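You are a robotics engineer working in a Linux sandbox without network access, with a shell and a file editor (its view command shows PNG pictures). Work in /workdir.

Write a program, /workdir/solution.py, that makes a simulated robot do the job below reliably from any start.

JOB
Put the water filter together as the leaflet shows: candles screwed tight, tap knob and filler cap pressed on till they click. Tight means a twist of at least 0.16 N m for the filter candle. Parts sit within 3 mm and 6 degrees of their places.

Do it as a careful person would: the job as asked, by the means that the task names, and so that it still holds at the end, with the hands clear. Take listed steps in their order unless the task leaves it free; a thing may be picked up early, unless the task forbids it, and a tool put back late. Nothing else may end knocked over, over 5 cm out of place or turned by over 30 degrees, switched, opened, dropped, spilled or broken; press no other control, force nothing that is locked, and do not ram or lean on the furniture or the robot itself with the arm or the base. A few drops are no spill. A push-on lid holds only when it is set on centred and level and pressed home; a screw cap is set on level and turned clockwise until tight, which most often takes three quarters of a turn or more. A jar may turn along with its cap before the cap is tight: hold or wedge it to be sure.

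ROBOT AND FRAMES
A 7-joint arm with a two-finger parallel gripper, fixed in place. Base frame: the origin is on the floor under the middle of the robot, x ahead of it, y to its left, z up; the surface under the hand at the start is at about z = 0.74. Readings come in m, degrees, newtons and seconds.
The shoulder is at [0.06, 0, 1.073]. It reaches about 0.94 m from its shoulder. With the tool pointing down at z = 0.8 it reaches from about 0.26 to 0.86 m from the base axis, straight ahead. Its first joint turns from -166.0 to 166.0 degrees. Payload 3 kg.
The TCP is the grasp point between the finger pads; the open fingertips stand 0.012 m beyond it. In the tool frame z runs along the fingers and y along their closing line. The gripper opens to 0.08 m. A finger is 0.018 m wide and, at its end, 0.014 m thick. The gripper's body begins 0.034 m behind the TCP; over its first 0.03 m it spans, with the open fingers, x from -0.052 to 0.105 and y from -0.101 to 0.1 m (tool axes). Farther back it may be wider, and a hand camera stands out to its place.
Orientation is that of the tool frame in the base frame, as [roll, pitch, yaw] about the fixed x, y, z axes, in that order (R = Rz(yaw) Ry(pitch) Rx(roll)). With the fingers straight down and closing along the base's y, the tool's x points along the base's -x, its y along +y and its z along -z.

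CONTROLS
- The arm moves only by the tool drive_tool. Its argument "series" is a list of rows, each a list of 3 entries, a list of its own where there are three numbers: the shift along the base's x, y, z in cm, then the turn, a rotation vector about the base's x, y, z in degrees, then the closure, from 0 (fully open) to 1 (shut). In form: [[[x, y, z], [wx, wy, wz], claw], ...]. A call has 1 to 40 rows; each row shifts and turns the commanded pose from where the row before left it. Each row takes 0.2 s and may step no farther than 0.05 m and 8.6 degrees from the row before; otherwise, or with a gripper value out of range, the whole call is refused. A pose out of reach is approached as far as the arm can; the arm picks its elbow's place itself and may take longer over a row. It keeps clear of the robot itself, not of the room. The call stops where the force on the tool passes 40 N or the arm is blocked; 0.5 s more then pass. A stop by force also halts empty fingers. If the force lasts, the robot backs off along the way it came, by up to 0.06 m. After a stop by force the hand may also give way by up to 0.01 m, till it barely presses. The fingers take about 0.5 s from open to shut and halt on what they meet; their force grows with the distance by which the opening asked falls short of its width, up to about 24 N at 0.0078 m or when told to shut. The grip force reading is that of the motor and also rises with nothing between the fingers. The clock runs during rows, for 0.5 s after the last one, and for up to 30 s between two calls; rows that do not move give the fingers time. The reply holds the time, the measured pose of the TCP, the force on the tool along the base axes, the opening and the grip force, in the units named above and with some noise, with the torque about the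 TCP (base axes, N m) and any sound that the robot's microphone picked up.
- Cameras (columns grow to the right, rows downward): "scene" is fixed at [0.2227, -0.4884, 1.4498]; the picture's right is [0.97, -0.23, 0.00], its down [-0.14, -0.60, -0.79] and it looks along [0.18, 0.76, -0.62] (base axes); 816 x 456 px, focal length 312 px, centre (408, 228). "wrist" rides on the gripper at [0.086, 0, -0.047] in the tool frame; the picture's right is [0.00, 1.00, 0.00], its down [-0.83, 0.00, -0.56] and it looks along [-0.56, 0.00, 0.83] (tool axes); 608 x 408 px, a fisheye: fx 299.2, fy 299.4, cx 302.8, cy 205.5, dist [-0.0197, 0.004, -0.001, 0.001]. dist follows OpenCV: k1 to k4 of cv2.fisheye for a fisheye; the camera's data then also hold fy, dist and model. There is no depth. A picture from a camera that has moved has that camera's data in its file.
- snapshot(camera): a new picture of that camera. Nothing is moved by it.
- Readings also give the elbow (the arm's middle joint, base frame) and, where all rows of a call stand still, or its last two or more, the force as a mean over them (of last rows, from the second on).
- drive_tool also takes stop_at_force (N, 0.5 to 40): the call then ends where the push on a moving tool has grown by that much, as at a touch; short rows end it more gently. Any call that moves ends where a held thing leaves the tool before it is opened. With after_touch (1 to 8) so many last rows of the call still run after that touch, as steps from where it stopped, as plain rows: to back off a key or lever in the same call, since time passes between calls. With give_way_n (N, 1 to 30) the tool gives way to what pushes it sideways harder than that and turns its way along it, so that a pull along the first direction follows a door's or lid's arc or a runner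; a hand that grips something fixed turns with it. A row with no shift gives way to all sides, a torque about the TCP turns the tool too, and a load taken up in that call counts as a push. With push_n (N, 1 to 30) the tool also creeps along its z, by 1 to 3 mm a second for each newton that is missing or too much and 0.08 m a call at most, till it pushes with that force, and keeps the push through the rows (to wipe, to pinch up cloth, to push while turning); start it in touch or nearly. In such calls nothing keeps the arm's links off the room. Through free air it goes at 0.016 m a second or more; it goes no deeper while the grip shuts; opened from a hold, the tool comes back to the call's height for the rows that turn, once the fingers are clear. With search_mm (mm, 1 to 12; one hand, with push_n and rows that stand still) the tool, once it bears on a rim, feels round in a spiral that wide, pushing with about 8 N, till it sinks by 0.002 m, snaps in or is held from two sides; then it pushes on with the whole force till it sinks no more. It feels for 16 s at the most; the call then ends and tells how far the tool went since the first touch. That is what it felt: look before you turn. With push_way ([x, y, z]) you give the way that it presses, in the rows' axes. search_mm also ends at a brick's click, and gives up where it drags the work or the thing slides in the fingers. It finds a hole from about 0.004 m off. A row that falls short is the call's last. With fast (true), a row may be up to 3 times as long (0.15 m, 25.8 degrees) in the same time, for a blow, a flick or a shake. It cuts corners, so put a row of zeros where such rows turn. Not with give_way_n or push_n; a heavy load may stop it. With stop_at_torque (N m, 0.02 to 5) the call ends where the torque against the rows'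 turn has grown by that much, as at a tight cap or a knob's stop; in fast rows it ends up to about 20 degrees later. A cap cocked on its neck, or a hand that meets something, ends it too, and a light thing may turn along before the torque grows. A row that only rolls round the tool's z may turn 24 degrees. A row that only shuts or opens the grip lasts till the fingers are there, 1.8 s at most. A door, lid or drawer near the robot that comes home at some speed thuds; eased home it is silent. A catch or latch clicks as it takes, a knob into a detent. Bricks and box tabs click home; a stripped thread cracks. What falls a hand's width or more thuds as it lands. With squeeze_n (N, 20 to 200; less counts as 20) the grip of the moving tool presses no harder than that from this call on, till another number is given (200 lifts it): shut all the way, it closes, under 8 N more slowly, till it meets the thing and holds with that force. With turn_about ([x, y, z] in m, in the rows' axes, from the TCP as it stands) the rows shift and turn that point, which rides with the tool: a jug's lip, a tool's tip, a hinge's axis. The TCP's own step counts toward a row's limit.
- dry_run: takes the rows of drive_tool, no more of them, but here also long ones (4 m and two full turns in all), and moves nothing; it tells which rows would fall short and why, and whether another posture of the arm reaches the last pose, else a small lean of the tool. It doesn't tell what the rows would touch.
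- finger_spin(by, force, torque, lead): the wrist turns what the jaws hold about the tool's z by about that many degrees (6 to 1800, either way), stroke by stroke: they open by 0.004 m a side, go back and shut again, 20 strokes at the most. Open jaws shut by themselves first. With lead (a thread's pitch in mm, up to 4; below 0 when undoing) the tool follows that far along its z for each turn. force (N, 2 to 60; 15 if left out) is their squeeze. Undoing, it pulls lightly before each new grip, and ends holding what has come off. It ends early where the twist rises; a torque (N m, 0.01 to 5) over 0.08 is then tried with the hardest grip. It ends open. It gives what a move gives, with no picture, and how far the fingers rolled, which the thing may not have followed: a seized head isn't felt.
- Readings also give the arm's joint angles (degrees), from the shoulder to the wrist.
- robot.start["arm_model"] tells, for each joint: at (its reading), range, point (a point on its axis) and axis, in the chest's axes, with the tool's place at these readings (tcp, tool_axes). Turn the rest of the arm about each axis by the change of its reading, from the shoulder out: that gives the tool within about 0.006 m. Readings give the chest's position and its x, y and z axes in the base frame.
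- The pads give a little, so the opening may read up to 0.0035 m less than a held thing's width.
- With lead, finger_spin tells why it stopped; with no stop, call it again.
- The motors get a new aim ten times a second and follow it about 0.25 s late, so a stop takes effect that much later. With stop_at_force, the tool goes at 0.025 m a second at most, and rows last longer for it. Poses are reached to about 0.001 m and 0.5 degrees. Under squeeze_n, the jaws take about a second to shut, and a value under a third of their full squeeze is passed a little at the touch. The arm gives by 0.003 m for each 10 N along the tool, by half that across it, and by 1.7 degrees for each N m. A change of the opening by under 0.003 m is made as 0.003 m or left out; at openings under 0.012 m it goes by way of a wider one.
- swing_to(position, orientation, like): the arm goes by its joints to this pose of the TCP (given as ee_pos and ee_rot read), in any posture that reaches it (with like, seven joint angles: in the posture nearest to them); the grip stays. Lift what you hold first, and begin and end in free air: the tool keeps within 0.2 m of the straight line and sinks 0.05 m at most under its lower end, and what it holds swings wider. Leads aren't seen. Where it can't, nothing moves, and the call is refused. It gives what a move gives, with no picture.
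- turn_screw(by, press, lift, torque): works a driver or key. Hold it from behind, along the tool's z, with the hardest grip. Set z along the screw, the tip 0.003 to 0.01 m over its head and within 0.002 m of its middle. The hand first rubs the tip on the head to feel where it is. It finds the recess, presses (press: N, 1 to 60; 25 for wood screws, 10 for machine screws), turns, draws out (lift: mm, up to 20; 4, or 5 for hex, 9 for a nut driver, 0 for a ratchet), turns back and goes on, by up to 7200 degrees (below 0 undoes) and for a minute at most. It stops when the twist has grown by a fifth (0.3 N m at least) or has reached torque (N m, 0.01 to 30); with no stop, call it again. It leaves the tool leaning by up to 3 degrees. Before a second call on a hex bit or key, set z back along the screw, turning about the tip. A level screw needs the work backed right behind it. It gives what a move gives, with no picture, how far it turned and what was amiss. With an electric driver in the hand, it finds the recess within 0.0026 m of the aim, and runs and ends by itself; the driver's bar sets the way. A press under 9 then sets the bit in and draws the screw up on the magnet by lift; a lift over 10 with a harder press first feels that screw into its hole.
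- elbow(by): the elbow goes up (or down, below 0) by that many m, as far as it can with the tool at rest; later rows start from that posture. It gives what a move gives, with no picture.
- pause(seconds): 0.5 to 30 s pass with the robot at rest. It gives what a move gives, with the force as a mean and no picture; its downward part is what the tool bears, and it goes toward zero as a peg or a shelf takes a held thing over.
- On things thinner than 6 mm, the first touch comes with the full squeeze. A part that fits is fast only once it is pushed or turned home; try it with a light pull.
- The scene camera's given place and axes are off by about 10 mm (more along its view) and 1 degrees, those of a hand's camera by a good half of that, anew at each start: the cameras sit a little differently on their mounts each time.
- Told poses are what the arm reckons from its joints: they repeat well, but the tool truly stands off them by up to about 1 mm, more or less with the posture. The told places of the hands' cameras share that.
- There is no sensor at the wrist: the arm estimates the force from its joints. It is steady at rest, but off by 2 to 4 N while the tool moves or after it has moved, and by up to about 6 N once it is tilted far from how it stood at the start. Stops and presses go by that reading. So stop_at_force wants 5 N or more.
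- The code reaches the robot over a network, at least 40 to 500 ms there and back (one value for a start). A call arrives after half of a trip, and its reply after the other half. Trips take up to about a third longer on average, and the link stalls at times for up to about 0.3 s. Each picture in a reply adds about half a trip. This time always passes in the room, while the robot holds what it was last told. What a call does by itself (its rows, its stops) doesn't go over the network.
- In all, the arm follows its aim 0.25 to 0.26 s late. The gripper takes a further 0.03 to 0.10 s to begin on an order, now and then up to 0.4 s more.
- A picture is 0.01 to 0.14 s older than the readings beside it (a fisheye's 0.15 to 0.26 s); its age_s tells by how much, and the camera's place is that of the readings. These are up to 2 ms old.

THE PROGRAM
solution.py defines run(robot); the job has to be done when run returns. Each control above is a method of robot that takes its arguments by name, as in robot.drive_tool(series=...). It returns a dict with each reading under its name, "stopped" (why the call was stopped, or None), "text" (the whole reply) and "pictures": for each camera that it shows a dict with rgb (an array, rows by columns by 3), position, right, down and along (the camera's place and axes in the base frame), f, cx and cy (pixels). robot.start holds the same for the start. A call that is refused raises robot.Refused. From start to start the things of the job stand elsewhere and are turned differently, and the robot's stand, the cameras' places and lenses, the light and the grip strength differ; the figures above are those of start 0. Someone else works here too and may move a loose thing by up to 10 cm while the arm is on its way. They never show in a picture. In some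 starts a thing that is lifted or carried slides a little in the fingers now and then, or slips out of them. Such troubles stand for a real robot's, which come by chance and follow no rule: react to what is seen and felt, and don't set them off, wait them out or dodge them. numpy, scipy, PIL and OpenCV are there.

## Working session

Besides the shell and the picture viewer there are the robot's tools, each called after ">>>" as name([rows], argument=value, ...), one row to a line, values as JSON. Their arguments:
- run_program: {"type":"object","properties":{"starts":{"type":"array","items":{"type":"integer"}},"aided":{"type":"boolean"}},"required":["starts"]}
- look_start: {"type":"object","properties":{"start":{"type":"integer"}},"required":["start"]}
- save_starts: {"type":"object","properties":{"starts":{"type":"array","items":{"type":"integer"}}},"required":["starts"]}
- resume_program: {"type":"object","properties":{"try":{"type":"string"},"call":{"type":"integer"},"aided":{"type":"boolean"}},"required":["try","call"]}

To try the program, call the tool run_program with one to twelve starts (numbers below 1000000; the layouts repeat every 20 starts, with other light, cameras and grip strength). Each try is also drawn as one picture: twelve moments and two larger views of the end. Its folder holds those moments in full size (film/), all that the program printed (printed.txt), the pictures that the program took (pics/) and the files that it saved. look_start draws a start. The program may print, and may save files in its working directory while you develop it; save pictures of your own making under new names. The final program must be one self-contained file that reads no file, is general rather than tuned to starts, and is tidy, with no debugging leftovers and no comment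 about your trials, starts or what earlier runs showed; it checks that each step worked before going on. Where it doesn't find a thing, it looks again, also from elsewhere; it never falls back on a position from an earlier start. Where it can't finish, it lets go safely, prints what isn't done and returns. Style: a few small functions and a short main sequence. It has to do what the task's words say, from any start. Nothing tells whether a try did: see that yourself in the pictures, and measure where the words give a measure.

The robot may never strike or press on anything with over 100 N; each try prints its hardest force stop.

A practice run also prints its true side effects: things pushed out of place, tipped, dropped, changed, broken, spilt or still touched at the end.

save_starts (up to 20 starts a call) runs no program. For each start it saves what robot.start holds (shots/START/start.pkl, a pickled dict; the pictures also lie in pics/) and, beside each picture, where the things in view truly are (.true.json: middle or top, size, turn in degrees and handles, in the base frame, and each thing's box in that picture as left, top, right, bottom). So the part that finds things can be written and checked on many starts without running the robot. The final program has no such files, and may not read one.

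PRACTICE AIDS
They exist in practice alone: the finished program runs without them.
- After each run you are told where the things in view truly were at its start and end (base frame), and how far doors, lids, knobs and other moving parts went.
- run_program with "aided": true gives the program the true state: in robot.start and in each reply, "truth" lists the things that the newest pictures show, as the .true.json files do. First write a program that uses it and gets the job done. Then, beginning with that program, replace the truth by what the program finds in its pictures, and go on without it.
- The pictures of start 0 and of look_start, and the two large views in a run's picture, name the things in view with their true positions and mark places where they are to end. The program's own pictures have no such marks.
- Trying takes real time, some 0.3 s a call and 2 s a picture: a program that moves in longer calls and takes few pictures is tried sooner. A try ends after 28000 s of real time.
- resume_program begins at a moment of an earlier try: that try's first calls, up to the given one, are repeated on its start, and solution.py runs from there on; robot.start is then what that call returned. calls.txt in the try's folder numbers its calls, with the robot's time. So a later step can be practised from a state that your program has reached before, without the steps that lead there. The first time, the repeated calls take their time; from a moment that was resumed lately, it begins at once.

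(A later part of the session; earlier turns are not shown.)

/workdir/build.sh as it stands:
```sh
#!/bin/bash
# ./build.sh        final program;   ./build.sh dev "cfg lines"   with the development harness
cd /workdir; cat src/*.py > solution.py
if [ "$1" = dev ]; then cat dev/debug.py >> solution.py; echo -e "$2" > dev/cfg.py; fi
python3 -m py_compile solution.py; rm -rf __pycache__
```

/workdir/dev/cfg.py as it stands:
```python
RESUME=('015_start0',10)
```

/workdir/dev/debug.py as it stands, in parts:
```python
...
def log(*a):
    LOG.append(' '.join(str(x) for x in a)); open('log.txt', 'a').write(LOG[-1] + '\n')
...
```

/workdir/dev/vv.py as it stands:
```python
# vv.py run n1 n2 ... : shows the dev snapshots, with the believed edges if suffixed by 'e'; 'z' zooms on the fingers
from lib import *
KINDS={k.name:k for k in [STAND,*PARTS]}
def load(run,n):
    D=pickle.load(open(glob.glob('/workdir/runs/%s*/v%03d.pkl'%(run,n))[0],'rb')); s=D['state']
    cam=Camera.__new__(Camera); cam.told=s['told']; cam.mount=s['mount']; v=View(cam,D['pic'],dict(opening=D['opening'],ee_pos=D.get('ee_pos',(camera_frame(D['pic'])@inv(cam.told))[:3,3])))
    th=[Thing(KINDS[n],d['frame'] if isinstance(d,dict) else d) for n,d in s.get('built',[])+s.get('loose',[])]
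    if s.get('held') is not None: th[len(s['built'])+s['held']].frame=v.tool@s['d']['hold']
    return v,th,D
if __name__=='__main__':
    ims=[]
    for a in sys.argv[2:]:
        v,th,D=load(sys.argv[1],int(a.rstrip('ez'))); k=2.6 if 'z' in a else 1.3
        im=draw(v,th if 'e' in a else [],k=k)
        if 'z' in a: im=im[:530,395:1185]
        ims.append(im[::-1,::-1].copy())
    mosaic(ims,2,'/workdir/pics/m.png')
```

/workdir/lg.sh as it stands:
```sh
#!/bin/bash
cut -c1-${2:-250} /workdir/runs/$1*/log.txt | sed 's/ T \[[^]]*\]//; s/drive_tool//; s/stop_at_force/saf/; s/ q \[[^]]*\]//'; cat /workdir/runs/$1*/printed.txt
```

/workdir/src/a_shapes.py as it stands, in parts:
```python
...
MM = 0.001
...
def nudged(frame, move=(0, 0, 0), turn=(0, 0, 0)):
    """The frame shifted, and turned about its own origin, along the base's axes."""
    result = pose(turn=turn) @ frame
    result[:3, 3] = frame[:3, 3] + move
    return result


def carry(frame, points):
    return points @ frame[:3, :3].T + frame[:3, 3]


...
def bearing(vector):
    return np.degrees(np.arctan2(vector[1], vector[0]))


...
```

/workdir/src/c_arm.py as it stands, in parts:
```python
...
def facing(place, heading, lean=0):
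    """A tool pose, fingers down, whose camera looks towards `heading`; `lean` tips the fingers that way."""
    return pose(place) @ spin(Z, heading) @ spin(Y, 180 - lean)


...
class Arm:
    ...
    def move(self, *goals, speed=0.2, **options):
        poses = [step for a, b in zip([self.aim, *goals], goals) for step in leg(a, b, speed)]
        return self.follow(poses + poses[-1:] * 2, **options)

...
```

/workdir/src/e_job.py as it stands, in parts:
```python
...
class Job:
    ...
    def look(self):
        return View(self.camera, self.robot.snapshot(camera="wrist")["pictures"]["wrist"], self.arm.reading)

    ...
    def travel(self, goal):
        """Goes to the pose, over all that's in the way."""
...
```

```bash
cd /workdir; ./lg.sh 018 230 | grep -v "snapshot"
```

```text
#213  {} rows 1 t524 p [0.4724, 0.6137, 1.0483] F [1.0, 0.2, -1.4] o48.9 
=== checkpoint 10 call 213 cpu 1
#214  {} rows 17 t529 p [0.291, 0.6455, 0.8867] F [0.2, -0.7, -0.9] o44.8 
#215 elbow {'by': 0.2}  t530 p [0.2906, 0.6456, 0.8863] F [1.5, -0.3, -0.8] o44.8 out of reach, approached as far as the arm can: row 1
#216  {} rows 3 t532 p [0.2908, 0.6456, 0.8864] F [1.4, -0.4, -0.7] o44.8 
   . hover candle m0.74 S [-209.9 -105.3   -0.8] up [-0.  0.] yaw 10.1 H [  1.6  -1.1 147.4] err [-1.  -0.7 -1. ] tilt 0
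#218  {'saf': 6} rows 20 t537 p [0.2923, 0.6453, 0.8114] F [0.5, -0.6, -1.2] o44.8 
#219  {} rows 3 t539 p [0.2922, 0.6453, 0.8115] F [0.3, -0.5, -1.2] o23.4 
   . before candle m0.69 S [-209.9 -105.3   -0.8] up [-0.  0.] yaw 10.1 H [-0.5  0.2 72.5] err [-1.  -0.7 -1. ] tilt 0
   . gripped candle m0.72 S [-209.9 -105.4   -0.8] up [-0. -0.] yaw 10.1 H [-0.6  0.2 72.5] err [-1.1 -0.7 -1. ] tilt 0
   . free candle m0.69 S [-209.3 -105.2    0.2] up [ 0.1 -0.4] yaw 10.1 H [ 0.1  0.  71.5] err [-0.6 -1.2 -0. ] tilt 0
#221  {} rows 6 t542 p [0.2922, 0.6451, 0.8417] F [0.2, 0.0, -2.7] o23.4 
#222  {} rows 23 t547 p [0.5147, 0.5717, 1.017] F [0.6, -0.3, -1.4] o23.4 
   . carried candle m0.70 S [ -0.7   0.1 204.7] up [0.  0.1] yaw -29.5 H [-0.5  0.2 72.5] err [-1.6 -0.2 -1.5] tilt 0
   . free candle m0.68 S [ -0.4   0.2 204.4] up [-0.8  0.5] yaw -29.5 H [-0.3 -0.1 72.9] err [-1.5  0.2 -1.9] tilt 0
   . base0 tank m0.65 S [ -0.7   0.5 170.7] up [-0. -0.] yaw 0.2 H [ -0.9  -0.2 106.5] err [-0.4  0.1 -1.5] tilt 0
   . base1 tank m0.80 S [ -1.    0.2 170.7] up [ 0. -0.] yaw -0.1 H [ -1.    0.2 106.5] err [-0.8  0.1 -1.5] tilt 0
#224  {'saf': 6} rows 7 t550 p [0.515, 0.5719, 1.0095] F [-0.1, -0.8, -0.4] o23.4 
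#225  {'saf': 6} rows 10 t553 p [0.5142, 0.5723, 1.0091] F [0.0, 0.1, -1.9] o23.4 
#226  {'saf': 6} rows 10 t556 p [0.514, 0.5717, 1.0091] F [0.7, -0.5, -1.2] o23.4 
#227  {'saf': 6} rows 10 t559 p [0.5149, 0.5725, 1.0089] F [-0.3, 0.4, -1.2] o23.4 
#228  {'saf': 6} rows 10 t562 p [0.5145, 0.5715, 1.0084] F [0.2, 1.4, -1.0] o23.4 
#229  {'saf': 6} rows 10 t565 p [0.5146, 0.5721, 1.0091] F [0.9, -0.7, -0.7] o23.4 
#230  {'saf': 5} rows 10 t567 p [0.5145, 0.572, 1.0004] F [0.3, 0.4, -0.1] o23.4 stopped in row 6: FORCE
   . in [-0.1  0.   6.4] candle m0.00 S [ -1.1   0.1 188.1] up [0.  0.1] yaw -29.6 H [-0.5  0.2 72.5] err [-0.8  0.1 -1.1] tilt 0
#232 finger_spin {'by': 1440, 'force': 24, 'torque': 0.26, 'lead': 1.6}  t629 p [0.515, 0.5715, 0.995] F [0.6, 0.7, -0.1] o37.4 |fingers rolled: 1050.0|strokes: 7
#233 finger_spin {'by': 1440, 'force': 24, 'torque': 0.26, 'lead': 1.6}  t651 p [0.5155, 0.5709, 0.9946] F [0.8, 0.2, -0.5] o37.0 |fingers rolled: 41.0|strokes: 2|stopped: the
#234 finger_spin {'by': 1440, 'force': 24, 'torque': 0.26, 'lead': 1.6}  t662 p [0.5151, 0.5715, 0.9947] F [0.2, -0.9, -1.1] o36.3 |fingers rolled: 2.0|strokes: 2|stopped: the t
#235  {} rows 3 t663 p [0.5151, 0.5715, 0.9947] F [0.3, -0.9, -1.1] o48.2 
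#236  {} rows 7 t666 p [0.5151, 0.571, 1.0449] F [0.6, 0.5, -1.8] o48.2 
   . seat candle m0.54 S [ -1.    0.2 181.7] up [ 0. -0.] yaw -29.5 H [  0.4   0.1 123.4] err [-1.8  0.1 -2.5] tilt 0
   . seat free candle m0.71 S [ -1.1   0.3 182.4] up [-0.4  0.1] yaw -29.5 H [  0.2  -0.  122.8] err [-1.9  0.4 -1.8] tilt 0
   . seated candle m0.70 S [ -1.7   0.4 181.7] up [ 0. -0.] yaw -29.5 H [ -0.4  -0.1 123.4] err [-2.1  0.8 -2.5] tilt 0
#238  {} rows 1 t667 p [0.5151, 0.571, 1.0448] F [0.7, 0.6, -1.8] o48.2 
=== checkpoint 11 call 238 cpu 1
#239  {} rows 33 t675 p [0.7246, 0.2535, 0.8865] F [0.0, 0.0, -0.8] o44.2 
   . hover candle m0.70 S [372.1 -75.1  -0.8] up [ 0. -0.] yaw -0.1 H [  1.1   0.9 147.5] err [-0.4 -0.1 -1. ] tilt 0
#241  {'saf': 6} rows 20 t680 p [0.7243, 0.2549, 0.8121] F [1.6, -0.5, -0.3] o44.2 
#242  {} rows 3 t682 p [0.7244, 0.255, 0.8122] F [1.7, -0.2, -0.2] o23.2 
   . before candle m0.70 S [372.1 -75.1  -0.8] up [ 0. -0.] yaw -0.1 H [-0.1 -0.2 73.2] err [-0.4 -0.1 -1. ] tilt 0
   . gripped candle m0.69 S [372.1 -75.2  -0.8] up [0. 0.] yaw -0.1 H [-0.1 -0.3 73.2] err [-0.4 -0.2 -1. ] tilt 0
   . free candle m0.72 S [371.6 -75.5   0. ] up [-0.2  0.5] yaw -0.1 H [ 0.4 -0.5 72.3] err [-0.9  0.3 -0.2] tilt 0
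#244  {} rows 6 t685 p [0.7244, 0.255, 0.8415] F [0.7, -0.1, -2.5] o23.2 
#245  {} rows 35 t693 p [0.5573, 0.5286, 1.0188] F [0.2, -1.1, -2.9] o23.2 
   . carried candle m0.65 S [ 60.    0.2 205.8] up [-0.  -0.1] yaw 130.1 H [-0.1 -0.4 73.2] err [-0.6  0.9 -1.4] tilt 1
   . free candle m0.66 S [ 60.6   0.1 206.5] up [-0.4 -0.6] yaw 130.1 H [ 0.5 -0.7 72.5] err [-0.7  0.3 -0.7] tilt 1
   . base0 tank m0.48 S [ -1.    0.2 170.7] up [ 0. -0.] yaw -0.1 H [-46.7  38.7 108.6] err [-1.8  0.1 -1.5] tilt 0
   . base1 tank m0.80 S [ -1.4   0.3 170.7] up [-0. -0.] yaw 0.9 H [-47.1  38.8 108.6] err [-1.9  0.5 -1.5] tilt 0
#247  {'saf': 6} rows 7 t696 p [0.557, 0.5311, 1.0098] F [0.6, -0.7, -1.7] o23.2 
#248  {'saf': 6} rows 10 t699 p [0.557, 0.5303, 1.0095] F [0.6, 0.1, -2.0] o23.2 
#249  {'saf': 5} rows 9 t701 p [0.5572, 0.5301, 1.0012] F [1.1, 0.7, -0.3] o23.2 stopped in row 5: FORCE
   . in [-0.  -0.2  6.5] candle m0.00 S [ 58.7   1.1 188.2] up [0.1 0. ] yaw 130.0 H [-0.1 -0.3 73.2] err [-0.8  0.4 -1. ] tilt 0
#251 finger_spin {'by': 1440, 'force': 24, 'torque': 0.26, 'lead': 1.6}  t764 p [0.5556, 0.5291, 0.9965] F [1.5, 0.5, -0.9] o37.2 |fingers rolled: 1050.0|strokes: 7
#252 finger_spin {'by': 1440, 'force': 24, 'torque': 0.26, 'lead': 1.6}  t785 p [0.5566, 0.5289, 0.9966] F [1.5, -0.9, -0.8] o36.8 |fingers rolled: 42.0|strokes: 2|stopped: the
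#253 finger_spin {'by': 1440, 'force': 24, 'torque': 0.26, 'lead': 1.6}  t796 p [0.5563, 0.529, 0.9967] F [1.0, 0.0, 0.0] o35.8 |fingers rolled: 2.0|strokes: 2|stopped: the twis
#254  {} rows 3 t797 p [0.5563, 0.529, 0.9967] F [1.0, 0.1, 0.0] o47.9 
#255  {} rows 7 t800 p [0.556, 0.529, 1.0467] F [1.0, -0.9, -1.8] o47.9 
   . seat candle m0.18 S [ 58.6   1.3 181.7] up [-0. -0.] yaw 130.1 H [  0.   -1.5 125.2] err [ 0.2  0.7 -2.5] tilt 0
   . seat free candle m0.58 S [ 57.5  -0.  182.1] up [-0.3 -0.3] yaw 130.0 H [ -0.9  -0.  124.8] err [-1.9  0.6 -2.1] tilt 0
   . seated candle m0.55 S [ 57.1  -0.2 181.7] up [-0. -0.] yaw 130.1 H [ -1.3   0.1 125.2] err [-1.9  0.7 -2.5] tilt 0
#257  {} rows 1 t802 p [0.5561, 0.529, 1.0467] F [0.9, -0.8, -1.9] o47.9 
=== checkpoint 12 call 257 cpu 2
#258  {} rows 20 t807 p [0.7551, 0.4174, 0.8604] F [-0.4, 0.1, 0.3] o75.9 
   . hover cover m0.92 S [277.7  64.   -0.8] up [-0. -0.] yaw -8.7 H [ 14.1  -0.8 120.6] err [-1.7 -0.  -0.9] tilt 0
#260  {'saf': 6} rows 20 t812 p [0.7571, 0.419, 0.7855] F [0.2, -1.6, -0.2] o75.9 
#261  {'saf': 6} rows 10 t815 p [0.7563, 0.4181, 0.7857] F [0.9, 0.4, -0.6] o75.9 
#262  {} rows 3 t817 p [0.7564, 0.4181, 0.7857] F [1.5, 0.5, -0.5] o55.9 
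   . before cover m0.73 S [277.7  64.   -0.8] up [-0. -0.] yaw -8.7 H [ 4.7  0.5 46.5] err [-1.7 -0.  -0.9] tilt 0
   . gripped cover m0.75 S [277.3  64.   -0.8] up [ 0. -0.] yaw -8.7 H [ 4.5  0.8 46.5] err [-1.9  0.2 -0.9] tilt 0
   . free cover m0.76 S [277.4  64.1  -0.8] up [0.1 0. ] yaw -8.7 H [ 4.5  0.7 46.6] err [-1.8  0.2 -0.9] tilt 0
#264  {} rows 6 t820 p [0.7563, 0.4183, 0.8163] F [-0.1, 0.0, -2.8] o55.9 
#265  {} rows 24 t826 p [0.515, 0.5714, 1.0446] F [1.5, -0.7, -1.8] o55.9 
   . carried cover m0.70 S [ -1.8   1.2 258.1] up [-0.1  0.1] yaw 0.7 H [ 4.5  0.7 46.5] err [-1.6  0.4 -1. ] tilt 0
   . free cover m0.73 S [ -1.7   1.2 258.1] up [-0.1  0.2] yaw 0.7 H [ 4.6  0.7 46.6] err [-1.5  0.4 -1. ] tilt 0
   . base0 tank m0.26 S [ -1.4   0.3 170.7] up [-0. -0.] yaw 0.9 H [ 17.5   1.  133. ] err [-0.9 -0.5 -1.5] tilt 0
   . base1 tank m0.81 S [ -1.7   0.2 170.7] up [0. 0.] yaw -0.4 H [ 17.4   1.4 133. ] err [-1.3 -0.4 -1.5] tilt 0
#267  {'saf': 6} rows 7 t829 p [0.5152, 0.5705, 1.0354] F [1.2, -0.5, -2.2] o55.9 
#268  {'saf': 6} rows 10 t832 p [0.5143, 0.5708, 1.035] F [0.6, 0.9, -0.2] o55.9 
#269  {'saf': 5} rows 8 t833 p [0.5142, 0.5703, 1.027] F [0.8, -0.4, 0.0] o55.9 stopped in row 5: FORCE
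   . in [-0.1  0.1  1.8] cover m0.00 S [ -1.9   0.2 240.5] up [ 0.3 -0.3] yaw -0.3 H [ 4.5  0.8 46.5] err [-1.4  0.5 -0.6] tilt 0
#271  {} rows 3 t836 p [0.5142, 0.5703, 1.027] F [1.1, -0.7, -0.1] o67.9 
#272  {} rows 7 t838 p [0.5143, 0.5694, 1.0765] F [1.2, -0.1, -1.0] o67.9 
   . seat cover m0.38 S [ -1.7   0.2 238.7] up [0. 0.] yaw -0.4 H [11.2  0.9 97.4] err [-1.3  0.6 -2.4] tilt 0
   . seat free cover m0.79 S [ -1.2  -0.2 240.3] up [-0.1  0. ] yaw -0.3 H [11.7  0.7 95.8] err [-1.2 -0.1 -0.8] tilt 0
   . seated cover m0.44 S [ -2.8   0.2 238.7] up [0. 0.] yaw -0.3 H [10.5  1.7 97.5] err [-2.   1.3 -2.4] tilt 0
#274  {} rows 1 t840 p [0.5144, 0.5694, 1.0765] F [1.3, -0.1, -1.0] o67.9 
=== checkpoint 13 call 274 cpu 3
#275  {} rows 20 t845 p [0.4829, 0.2935, 0.8483] F [0.5, -0.2, -0.1] o75.9 
   . hover sieve m0.89 S [ 174.2 -219.5   -0.8] up [ 0. -0.] yaw -0.1 H [  0.7   0.3 109.3] err [-1.4 -0.2 -0.4] tilt 0
#277  {'saf': 6} rows 20 t851 p [0.483, 0.2931, 0.7752] F [1.7, -0.1, 0.5] o75.9 
#278  {} rows 3 t852 p [0.483, 0.2931, 0.7752] F [1.7, -0.1, 0.5] o55.9 
   . before sieve m0.71 S [ 174.2 -219.5   -0.8] up [ 0. -0.] yaw -0.1 H [ 0.3  0.4 36.2] err [-1.4 -0.2 -1.4] tilt 0
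   . gripped sieve m0.85 S [ 173.8 -219.2   -0.8] up [ 0. -0.] yaw -0.1 H [-0.2  0.5 36.2] err [-1.5  0.3 -1.4] tilt 0
   . free sieve m0.86 S [ 174.  -219.4   -0.6] up [ 0. -0.] yaw -0.1 H [ 0.1  0.5 36. ] err [-1.5  0.1 -1.2] tilt 0
#280  {} rows 6 t855 p [0.4832, 0.293, 0.805] F [0.5, 0.5, -1.5] o55.9 
#281  {} rows 23 t861 p [0.5145, 0.5741, 1.0704] F [1.0, 0.3, -0.5] o55.9 
   . carried sieve m0.87 S [ -2.7   1.6 294.4] up [-0.1 -0. ] yaw 9.4 H [-0.2  0.5 36.2] err [-1.   0.2 -1.2] tilt 0
   . free sieve m0.88 S [ -2.3   1.3 294.7] up [-0.2  0.1] yaw 9.4 H [ 0.3  0.5 35.9] err [-0.9 -0.2 -1. ] tilt 0
   . base0 cover m0.49 S [ -2.8   0.2 238.7] up [0. 0.] yaw -0.3 H [ 0.5  1.7 91.9] err [-2.   1.3 -2.4] tilt 0
   . base1 cover m0.57 S [ -0.8  -0.1 238.7] up [ 0. -0.] yaw -0.2 H [ 2.2  0.7 91.9] err [-0.8 -0.3 -2.4] tilt 0
#283  {'saf': 6} rows 8 t864 p [0.5146, 0.572, 1.0612] F [1.0, -0.9, -1.8] o55.9 
#284  {'saf': 6} rows 10 t867 p [0.5146, 0.5712, 1.0607] F [1.2, -0.4, -0.8] o55.9 
#285  {'saf': 5} rows 11 t870 p [0.5152, 0.5715, 1.0402] F [0.4, -0.8, 0.0] o55.9 stopped in row 8: FORCE
   . in [0.5 0.3 1.5] sieve m0.00 S [ -0.7   0.4 264.2] up [ 0.5 -0.4] yaw 9.3 H [-0.2  0.5 36.2] err [-1.3  0.9 -1.4] tilt 0
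#287  {} rows 3 t872 p [0.5146, 0.5713, 1.0401] F [0.4, -0.9, -0.3] o67.9 
#288  {} rows 7 t874 p [0.5146, 0.5711, 1.0897] F [1.4, -0.4, -1.1] o67.9 
   . seat sieve m0.56 S [ -0.8  -0.1 262.7] up [ 0. -0.] yaw 9.4 H [-0.5  0.1 87.2] err [-1.8  0.7 -2. ] tilt 0
   . seat free sieve m0.92 S [ -0.3   0.1 263.9] up [-0.1 -0.2] yaw 9.4 H [-0.2 -0.4 86. ] err [-1.4  0.5 -0.8] tilt 0
   . seated sieve m0.84 S [ -1.    0.5 262.7] up [ 0. -0.] yaw 9.4 H [-1.  -0.3 87.2] err [-1.5  1.3 -2. ] tilt 0
#290  {} rows 1 t876 p [0.5147, 0.5711, 1.0897] F [1.4, -0.4, -1.2] o67.9 
=== checkpoint 14 call 290 cpu 4
#291  {} rows 23 t882 p [0.5605, 0.2234, 0.8423] F [0.7, 0.0, -0.7] o40.9 
   . hover cap m0.89 S [ 277.5 -213.8   -0.8] up [ 0. -0.] yaw -0.1 H [  0.2   0.9 103.3] err [-1.4  0.7 -0.4] tilt 0
#293  {'saf': 6} rows 21 t888 p [0.5589, 0.2231, 0.7671] F [0.8, -0.1, -1.0] o40.9 
#294  {} rows 3 t889 p [0.5589, 0.2231, 0.7671] F [0.7, -0.2, -0.9] o20.3 
   . before cap m0.41 S [ 277.5 -213.8   -0.8] up [ 0. -0.] yaw -0.1 H [-0.8 -0.4 28.1] err [-0.4 -0.3 -1.4] tilt 0
   . gripped cap m0.69 S [ 276.7 -214.    -0.8] up [-0.  0.] yaw -0.1 H [-0.9  0.5 28.1] err [-1.1  0.2 -1.4] tilt 0
   . free cap m0.71 S [ 276.9 -214.6   -0.4] up [-0.2  0.4] yaw -0.1 H [-0.3  0.5 27.7] err [-1.3 -0.3 -1. ] tilt 0
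#296  {} rows 6 t892 p [0.5587, 0.2227, 0.7972] F [0.4, 0.3, -1.9] o20.3 
#297  {} rows 24 t898 p [0.5151, 0.5707, 1.074] F [1.5, -0.1, -0.9] o20.3 
   . carried cap m0.67 S [ -0.4   0.1 306.1] up [-0.1  0.1] yaw 29.0 H [-0.9  0.4 28.1] err [-1.4  0.6 -1.5] tilt 0
   . free cap m0.75 S [  0.3  -0.4 306.6] up [-0.8  0.5] yaw 29.0 H [-0.   0.3 27.6] err [-1.3 -0.1 -1. ] tilt 0
   . base0 sieve m0.84 S [ -1.    0.5 262.7] up [ 0. -0.] yaw 9.4 H [-1.6  0.4 71.5] err [-1.5  1.3 -2. ] tilt 0
   . base1 sieve m0.82 S [ -1.    0.6 262.7] up [ 0. -0.] yaw 9.4 H [-1.7  0.3 71.5] err [-1.5  1.4 -2. ] tilt 0
#299  {'saf': 6} rows 8 t901 p [0.5149, 0.5726, 1.0633] F [0.9, -0.1, -0.5] o20.3 
#300  {'saf': 6} rows 10 t904 p [0.5151, 0.5715, 1.0637] F [0.5, -0.1, -0.6] o20.3 
#301  {'saf': 25} rows 10 t907 p [0.5148, 0.5717, 1.0544] F [-0.4, 0.0, 20.3] o20.2 |heard: snap
   . in [-0.   0.6  0.8] cap m0.00 S [ -1.4   1.  286.5] up [ 0.  -0.7] yaw 29.0 H [-1.   0.5 28.1] err [-1.6  0.8 -2.1] tilt 0
#303  {} rows 3 t910 p [0.5152, 0.5718, 1.0544] F [2.2, -0.6, 1.0] o32.1 
#304  {} rows 7 t912 p [0.5147, 0.571, 1.0904] F [0.4, -0.5, -0.9] o32.1 
   . seat cap m0.24 S [ -1.    0.6 285.7] up [ 0. -0.] yaw 29.0 H [-1.5  0.3 64.9] err [ 0.5  1.4 -3.9] tilt 0
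   . seat free cap m0.72 S [ -1.4  -1.3 288.2] up [-0.3 -0.2] yaw 29.0 H [-0.5  1.9 62.4] err [-1.1  0.3 -1.4] tilt 0
   . seated cap m0.30 S [ -2.1  -0.4 285.7] up [ 0. -0.] yaw 29.0 H [-1.7  1.8 64.9] err [-0.9  1.5 -3.9] tilt 0
#306  {} rows 1 t914 p [0.5147, 0.571, 1.0905] F [0.4, -0.7, -0.9] o32.1 
=== checkpoint 15 call 306 cpu 4
```

View /workdir/runs/018_start0/film.png

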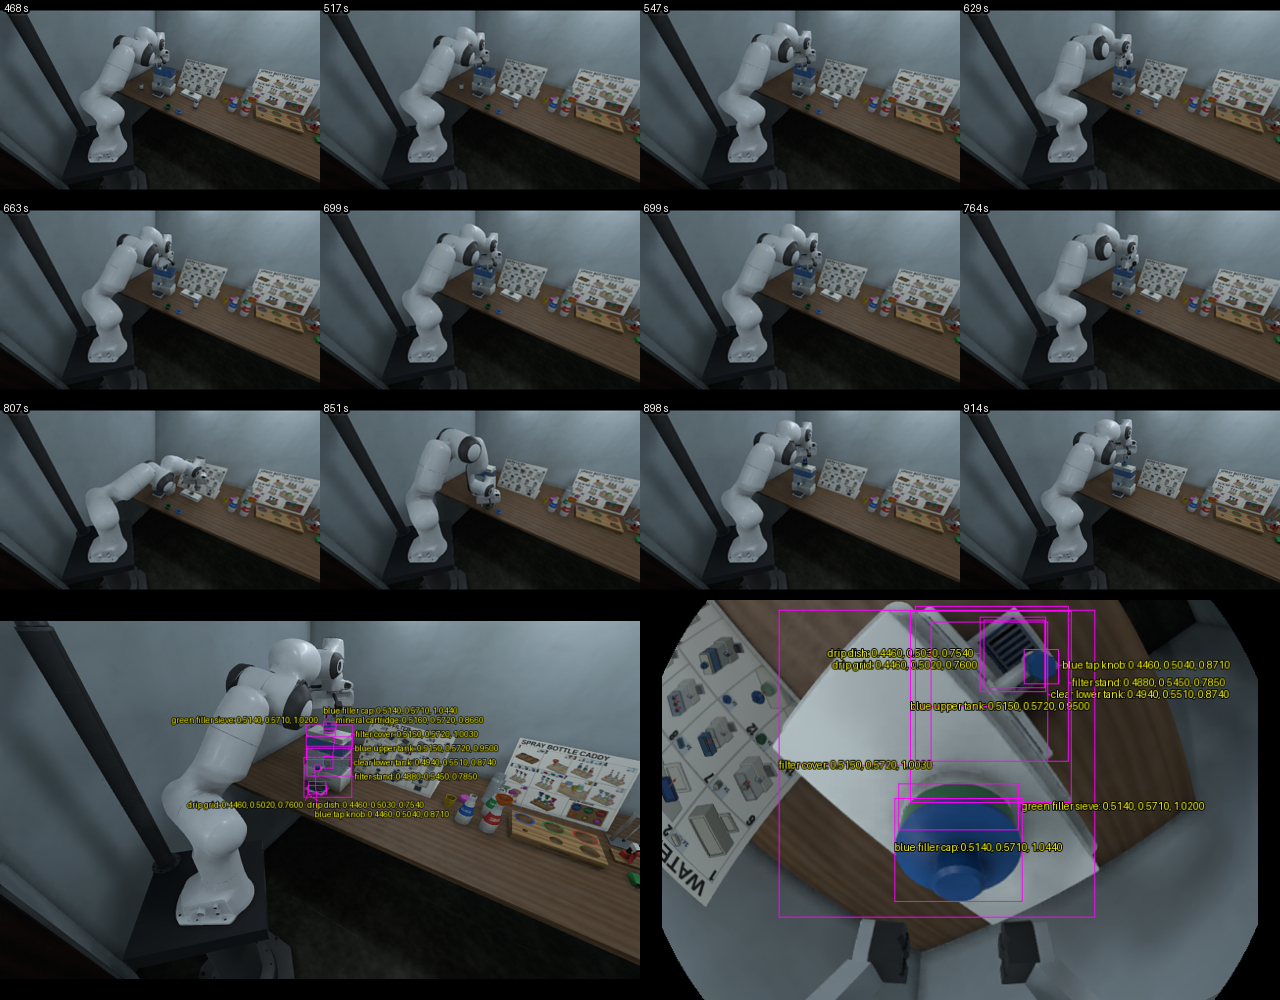

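```bash
cd /workdir/dev; python3 vv.py 018 265 266e 282e 298e 302e 305e 2>&1 | tail -1;  python3 vv.py 018 266e 282e 298e 302e 305e 237e; python3 - <<'E'
import pickle
D=pickle.load(open('/workdir/runs/018_start0/v305.pkl','rb'))
for t in D['truth']: print(t)
E
```

```text
IndexError: list index out of range
{'name': 'drip dish', 'centre': [0.446, 0.503, 0.754], 'size': [0.08, 0.056, 0.014], 'yaw': -45.0, 'tilt': 0, 'foot_top_z': [0.747, 0.761]}
{'name': 'drip grid', 'centre': [0.446, 0.502, 0.76], 'size': [0.072, 0.048, 0.019], 'yaw': -45.0, 'tilt': 0, 'foot_top_z': [0.751, 0.77]}
{'name': 'clear lower tank', 'centre': [0.494, 0.551, 0.874], 'size': [0.196, 0.156, 0.1], 'yaw': -45.0, 'tilt': 0, 'foot_top_z': [0.824, 0.924]}
{'name': 'mineral cartridge', 'centre': [0.516, 0.572, 0.866], 'size': [0.044, 0.044, 0.077], 'yaw': -92.0, 'tilt': 0, 'foot_top_z': [0.828, 0.905]}
{'name': 'blue upper tank', 'centre': [0.515, 0.572, 0.95], 'size': [0.201, 0.101, 0.076], 'yaw': -46.0, 'tilt': 0, 'foot_top_z': [0.912, 0.988]}
{'name': 'filter cover', 'centre': [0.515, 0.572, 1.003], 'size': [0.201, 0.101, 0.044], 'yaw': -45.0, 'tilt': 0, 'foot_top_z': [0.981, 1.025]}
{'name': 'green filler sieve', 'centre': [0.514, 0.571, 1.02], 'size': [0.057, 0.057, 0.031], 'yaw': -48.0, 'tilt': 0, 'foot_top_z': [1.005, 1.036]}
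{'name': 'blue tap knob', 'centre': [0.446, 0.504, 0.871], 'size': [0.026, 0.026, 0.018], 'yaw': 11.0, 'tilt': 0, 'foot_top_z': [0.862, 0.88]}
{'name': 'filter candle', 'centre': [0.515, 0.572, 0.961], 'size': [0.04, 0.04, 0.074], 'yaw': -92.0, 'tilt': 0, 'foot_top_z': [0.924, 0.998]}
{'name': 'filter candle', 'centre': [0.473, 0.615, 0.963], 'size': [0.04, 0.04, 0.074], 'yaw': -25.0, 'tilt': 0, 'foot_top_z': [0.926, 1.0]}
{'name': 'filter candle', 'centre': [0.557, 0.53, 0.961], 'size': [0.04, 0.04, 0.074], 'yaw': 57.0, 'tilt': 0, 'foot_top_z': [0.924, 0.998]}
{'name': 'blue filler cap', 'centre': [0.514, 0.571, 1.044], 'size': [0.056, 0.056, 0.029], 'yaw': -16.0, 'tilt': 0, 'foot_top_z': [1.029, 1.058]}
{'name': 'filter stand', 'centre': [0.488, 0.545, 0.785], 'size': [0.216, 0.194, 0.091], 'yaw': -45.0, 'tilt': 0, 'foot_top_z': [0.74, 0.831]}
```

View /workdir/pics/m.png

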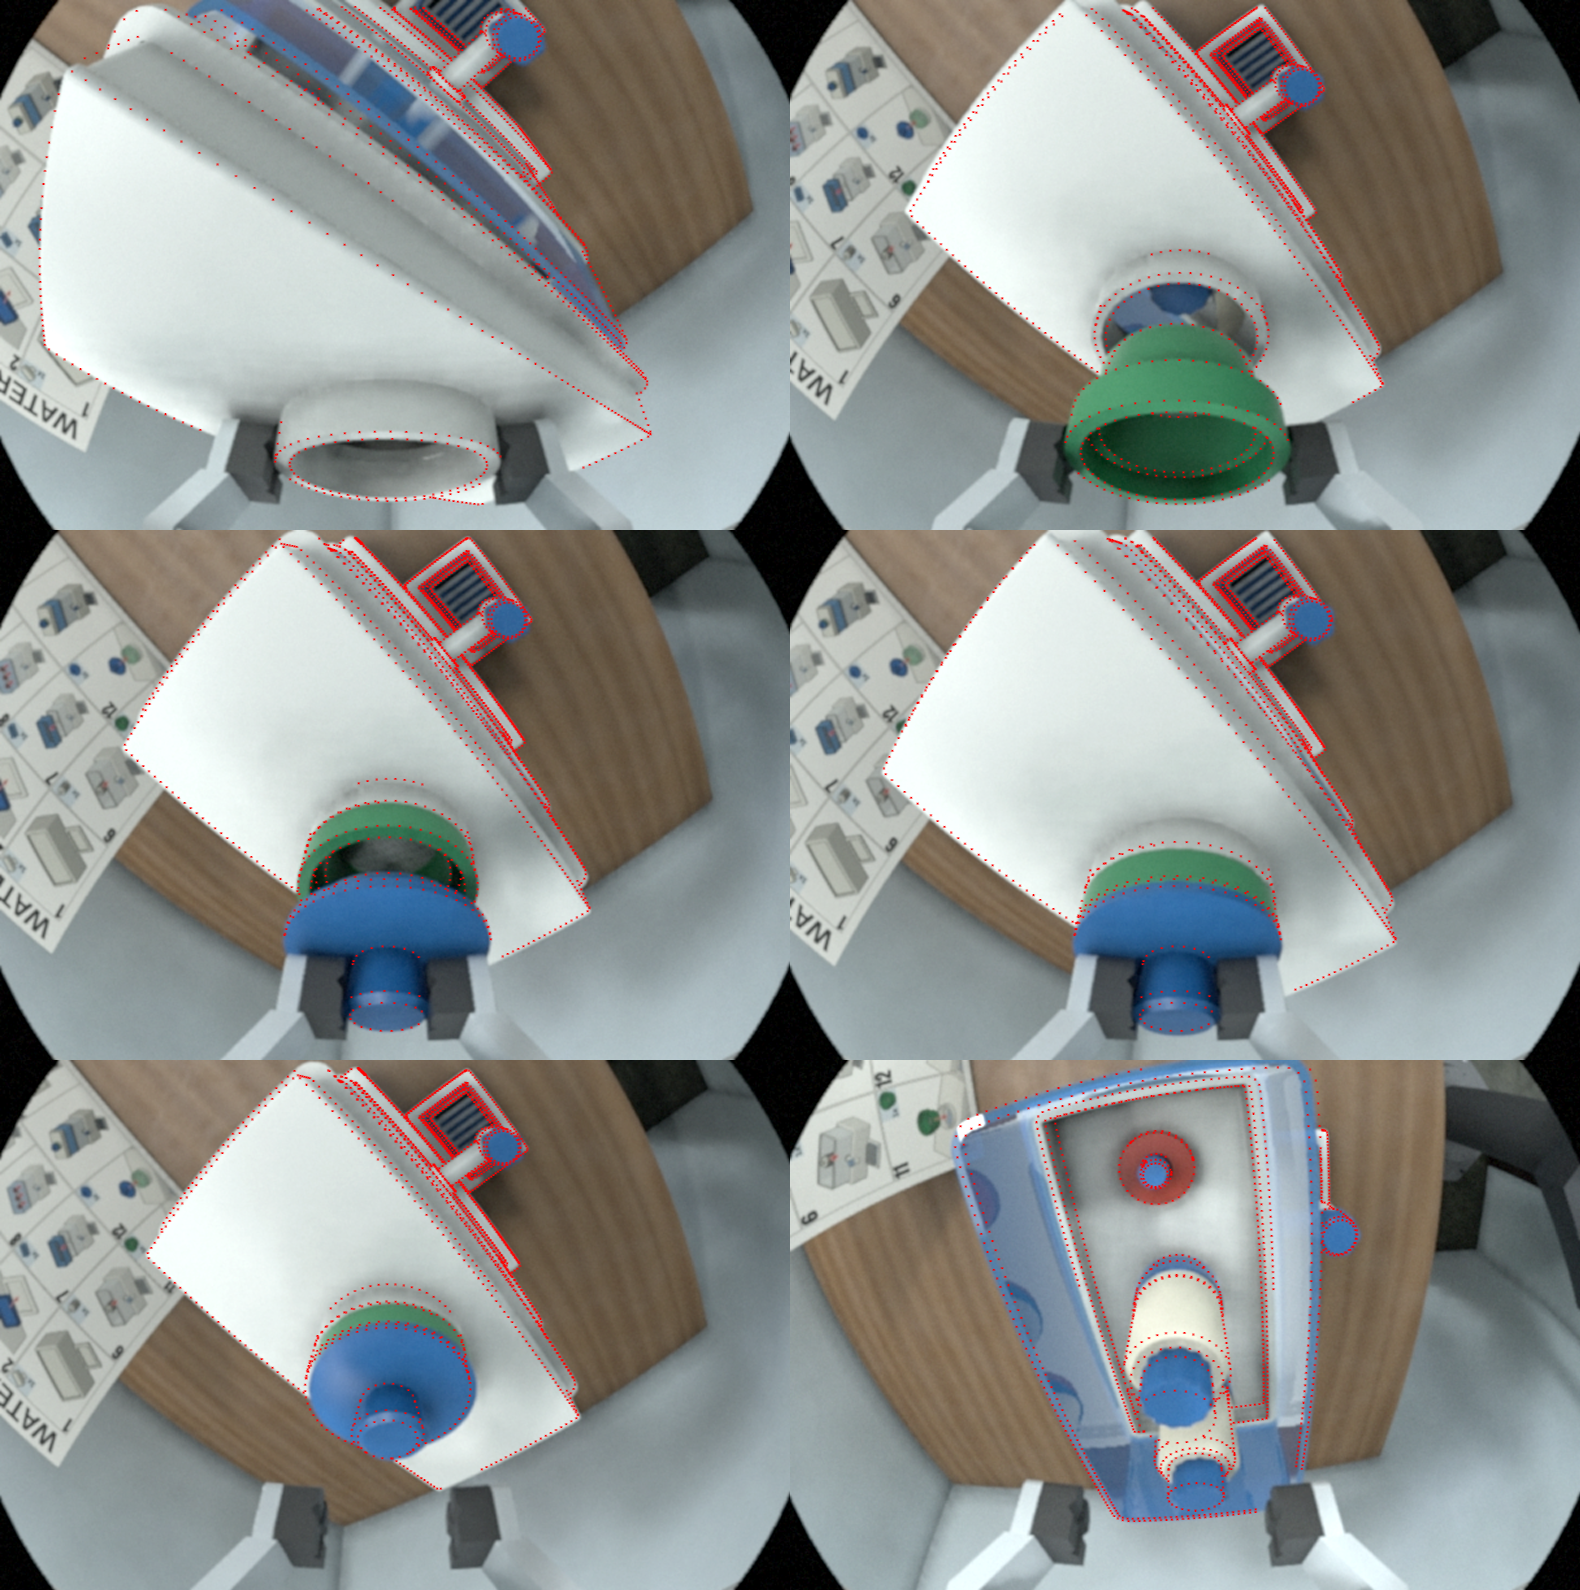

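```bash
cd /workdir; grep "^#181" runs/014*/log.txt | cut -c150-700; cat > dev/x5.py <<'E'
S=job.bench.built[0].frame; yaw=bearing(S[:3,0]); arm.closure=1
g=facing(carry(S,np.array([75,-72,80])*MM),yaw)
job.travel(nudged(g,Z*0.06)); arm.move(g,speed=0.05)
for k in range(3):
    arm.move(nudged(arm.aim,S[:3,1]*0.008),speed=0.01,stop_at_force=15); job.look(); log([t for t in DEV['truth'] if 'stand' in t['name']])
    if arm.reading['stopped']: break
E
./build.sh dev "RESUME=('008_start0',0)\nTEST='/workdir/dev/x5.py'"; grep "checkpoint 0" runs/008*/log.txt
```

```text
w 2: the held thing left the tool; the commanded pose is now the measured one
=== checkpoint 0 call 19 cpu 18
```

>>> resume_program(try="008_start0", call=19, aided=true)

```text
start 0: the program ran to its end; ended at 72 s after 6 calls; force stops 0; side effects: none; picture: runs/019_start0/film.png
truly, at the start (base frame, m): drip dish middle [0.324, 0.45, 0.747], turned -34.0 degrees; drip grid middle [0.429, 0.383, 0.749], turned -34.0 degrees; clear lower tank middle [0.231, 0.699, 0.79], turned -44.0 degrees; mineral cartridge middle [0.292, 0.549, 0.778], turned -42.0 degrees; blue upper tank middle [0.393, 0.799, 0.778], turned -66.0 degrees; red sealing washer middle [0.55, 0.358, 0.744], turned -12.0 degrees; red sealing washer middle [0.605, 0.31, 0.744], turned -53.0 degrees; red sealing washer middle [0.643, 0.27, 0.744], turned -40.0 degrees; filter cover middle [0.758, 0.42, 0.762], turned -54.0 degrees; green filler sieve middle [0.484, 0.293, 0.755], turned -56.0 degrees; blue tap knob middle [0.654, 0.199, 0.749], turned -48.0 degrees; filter candle middle [0.602, 0.422, 0.777], turned -52.0 degrees; filter candle middle [0.662, 0.335, 0.777], turned -54.0 degrees; filter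 candle middle [0.725, 0.255, 0.777], turned -61.0 degrees; blue filler cap middle [0.561, 0.223, 0.754], turned -45.0 degrees; filter stand middle [0.488, 0.545, 0.785], turned -45.0 degrees
truly, at the end (base frame, m): drip dish middle [0.324, 0.45, 0.747], turned -34.0 degrees; drip grid middle [0.429, 0.383, 0.749], turned -34.0 degrees; clear lower tank middle [0.231, 0.699, 0.79], turned -44.0 degrees; mineral cartridge middle [0.292, 0.549, 0.778], turned -42.0 degrees; blue upper tank middle [0.393, 0.799, 0.778], turned -66.0 degrees; red sealing washer middle [0.55, 0.358, 0.744], turned -12.0 degrees; red sealing washer middle [0.605, 0.31, 0.744], turned -53.0 degrees; red sealing washer middle [0.643, 0.27, 0.744], turned -40.0 degrees; filter cover middle [0.758, 0.42, 0.762], turned -54.0 degrees; green filler sieve middle [0.484, 0.293, 0.755], turned -56.0 degrees; blue tap knob middle [0.654, 0.199, 0.749], turned -48.0 degrees; filter candle middle [0.602, 0.422, 0.777], turned -52.0 degrees; filter candle middle [0.662, 0.335, 0.777], turned -54.0 degrees; filter candle middle [0.725, 0.255, 0.777], turned -61.0 degrees; blue filler cap middle [0.561, 0.223, 0.754], turned -45.0 degrees; filter stand middle [0.489, 0.545, 0.785], turned -44.0 degrees
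```

```bash
cd /workdir; ./lg.sh 019 260
```

```text
#20  {} rows 15 t63 p [0.5164, 0.4661, 0.881] F [-0.5, 0.8, -0.3] o0.0 
#21 elbow {'by': 0.2}  t65 p [0.5163, 0.4666, 0.8812] F [0.2, 0.5, 0.1] o0.0 out of reach, approached as far as the arm can: row 1
#22  {} rows 3 t66 p [0.5162, 0.4664, 0.8808] F [0.5, 0.6, 0.1] o0.0 
#23  {} rows 11 t69 p [0.5165, 0.4667, 0.8233] F [-3.3, -1.6, 4.5] o0.0 
#24  {'saf': 15} rows 8 t71 p [0.517, 0.4674, 0.822] F [0.1, 0.9, -0.1] o0.0 stopped in row 4: FORCE
#25 snapshot
[{'name': 'filter stand', 'centre': [0.489, 0.545, 0.785], 'size': [0.216, 0.194, 0.091], 'yaw': -44.0, 'tilt': 0, 'foot_top_z': [0.74, 0.831]}]
```

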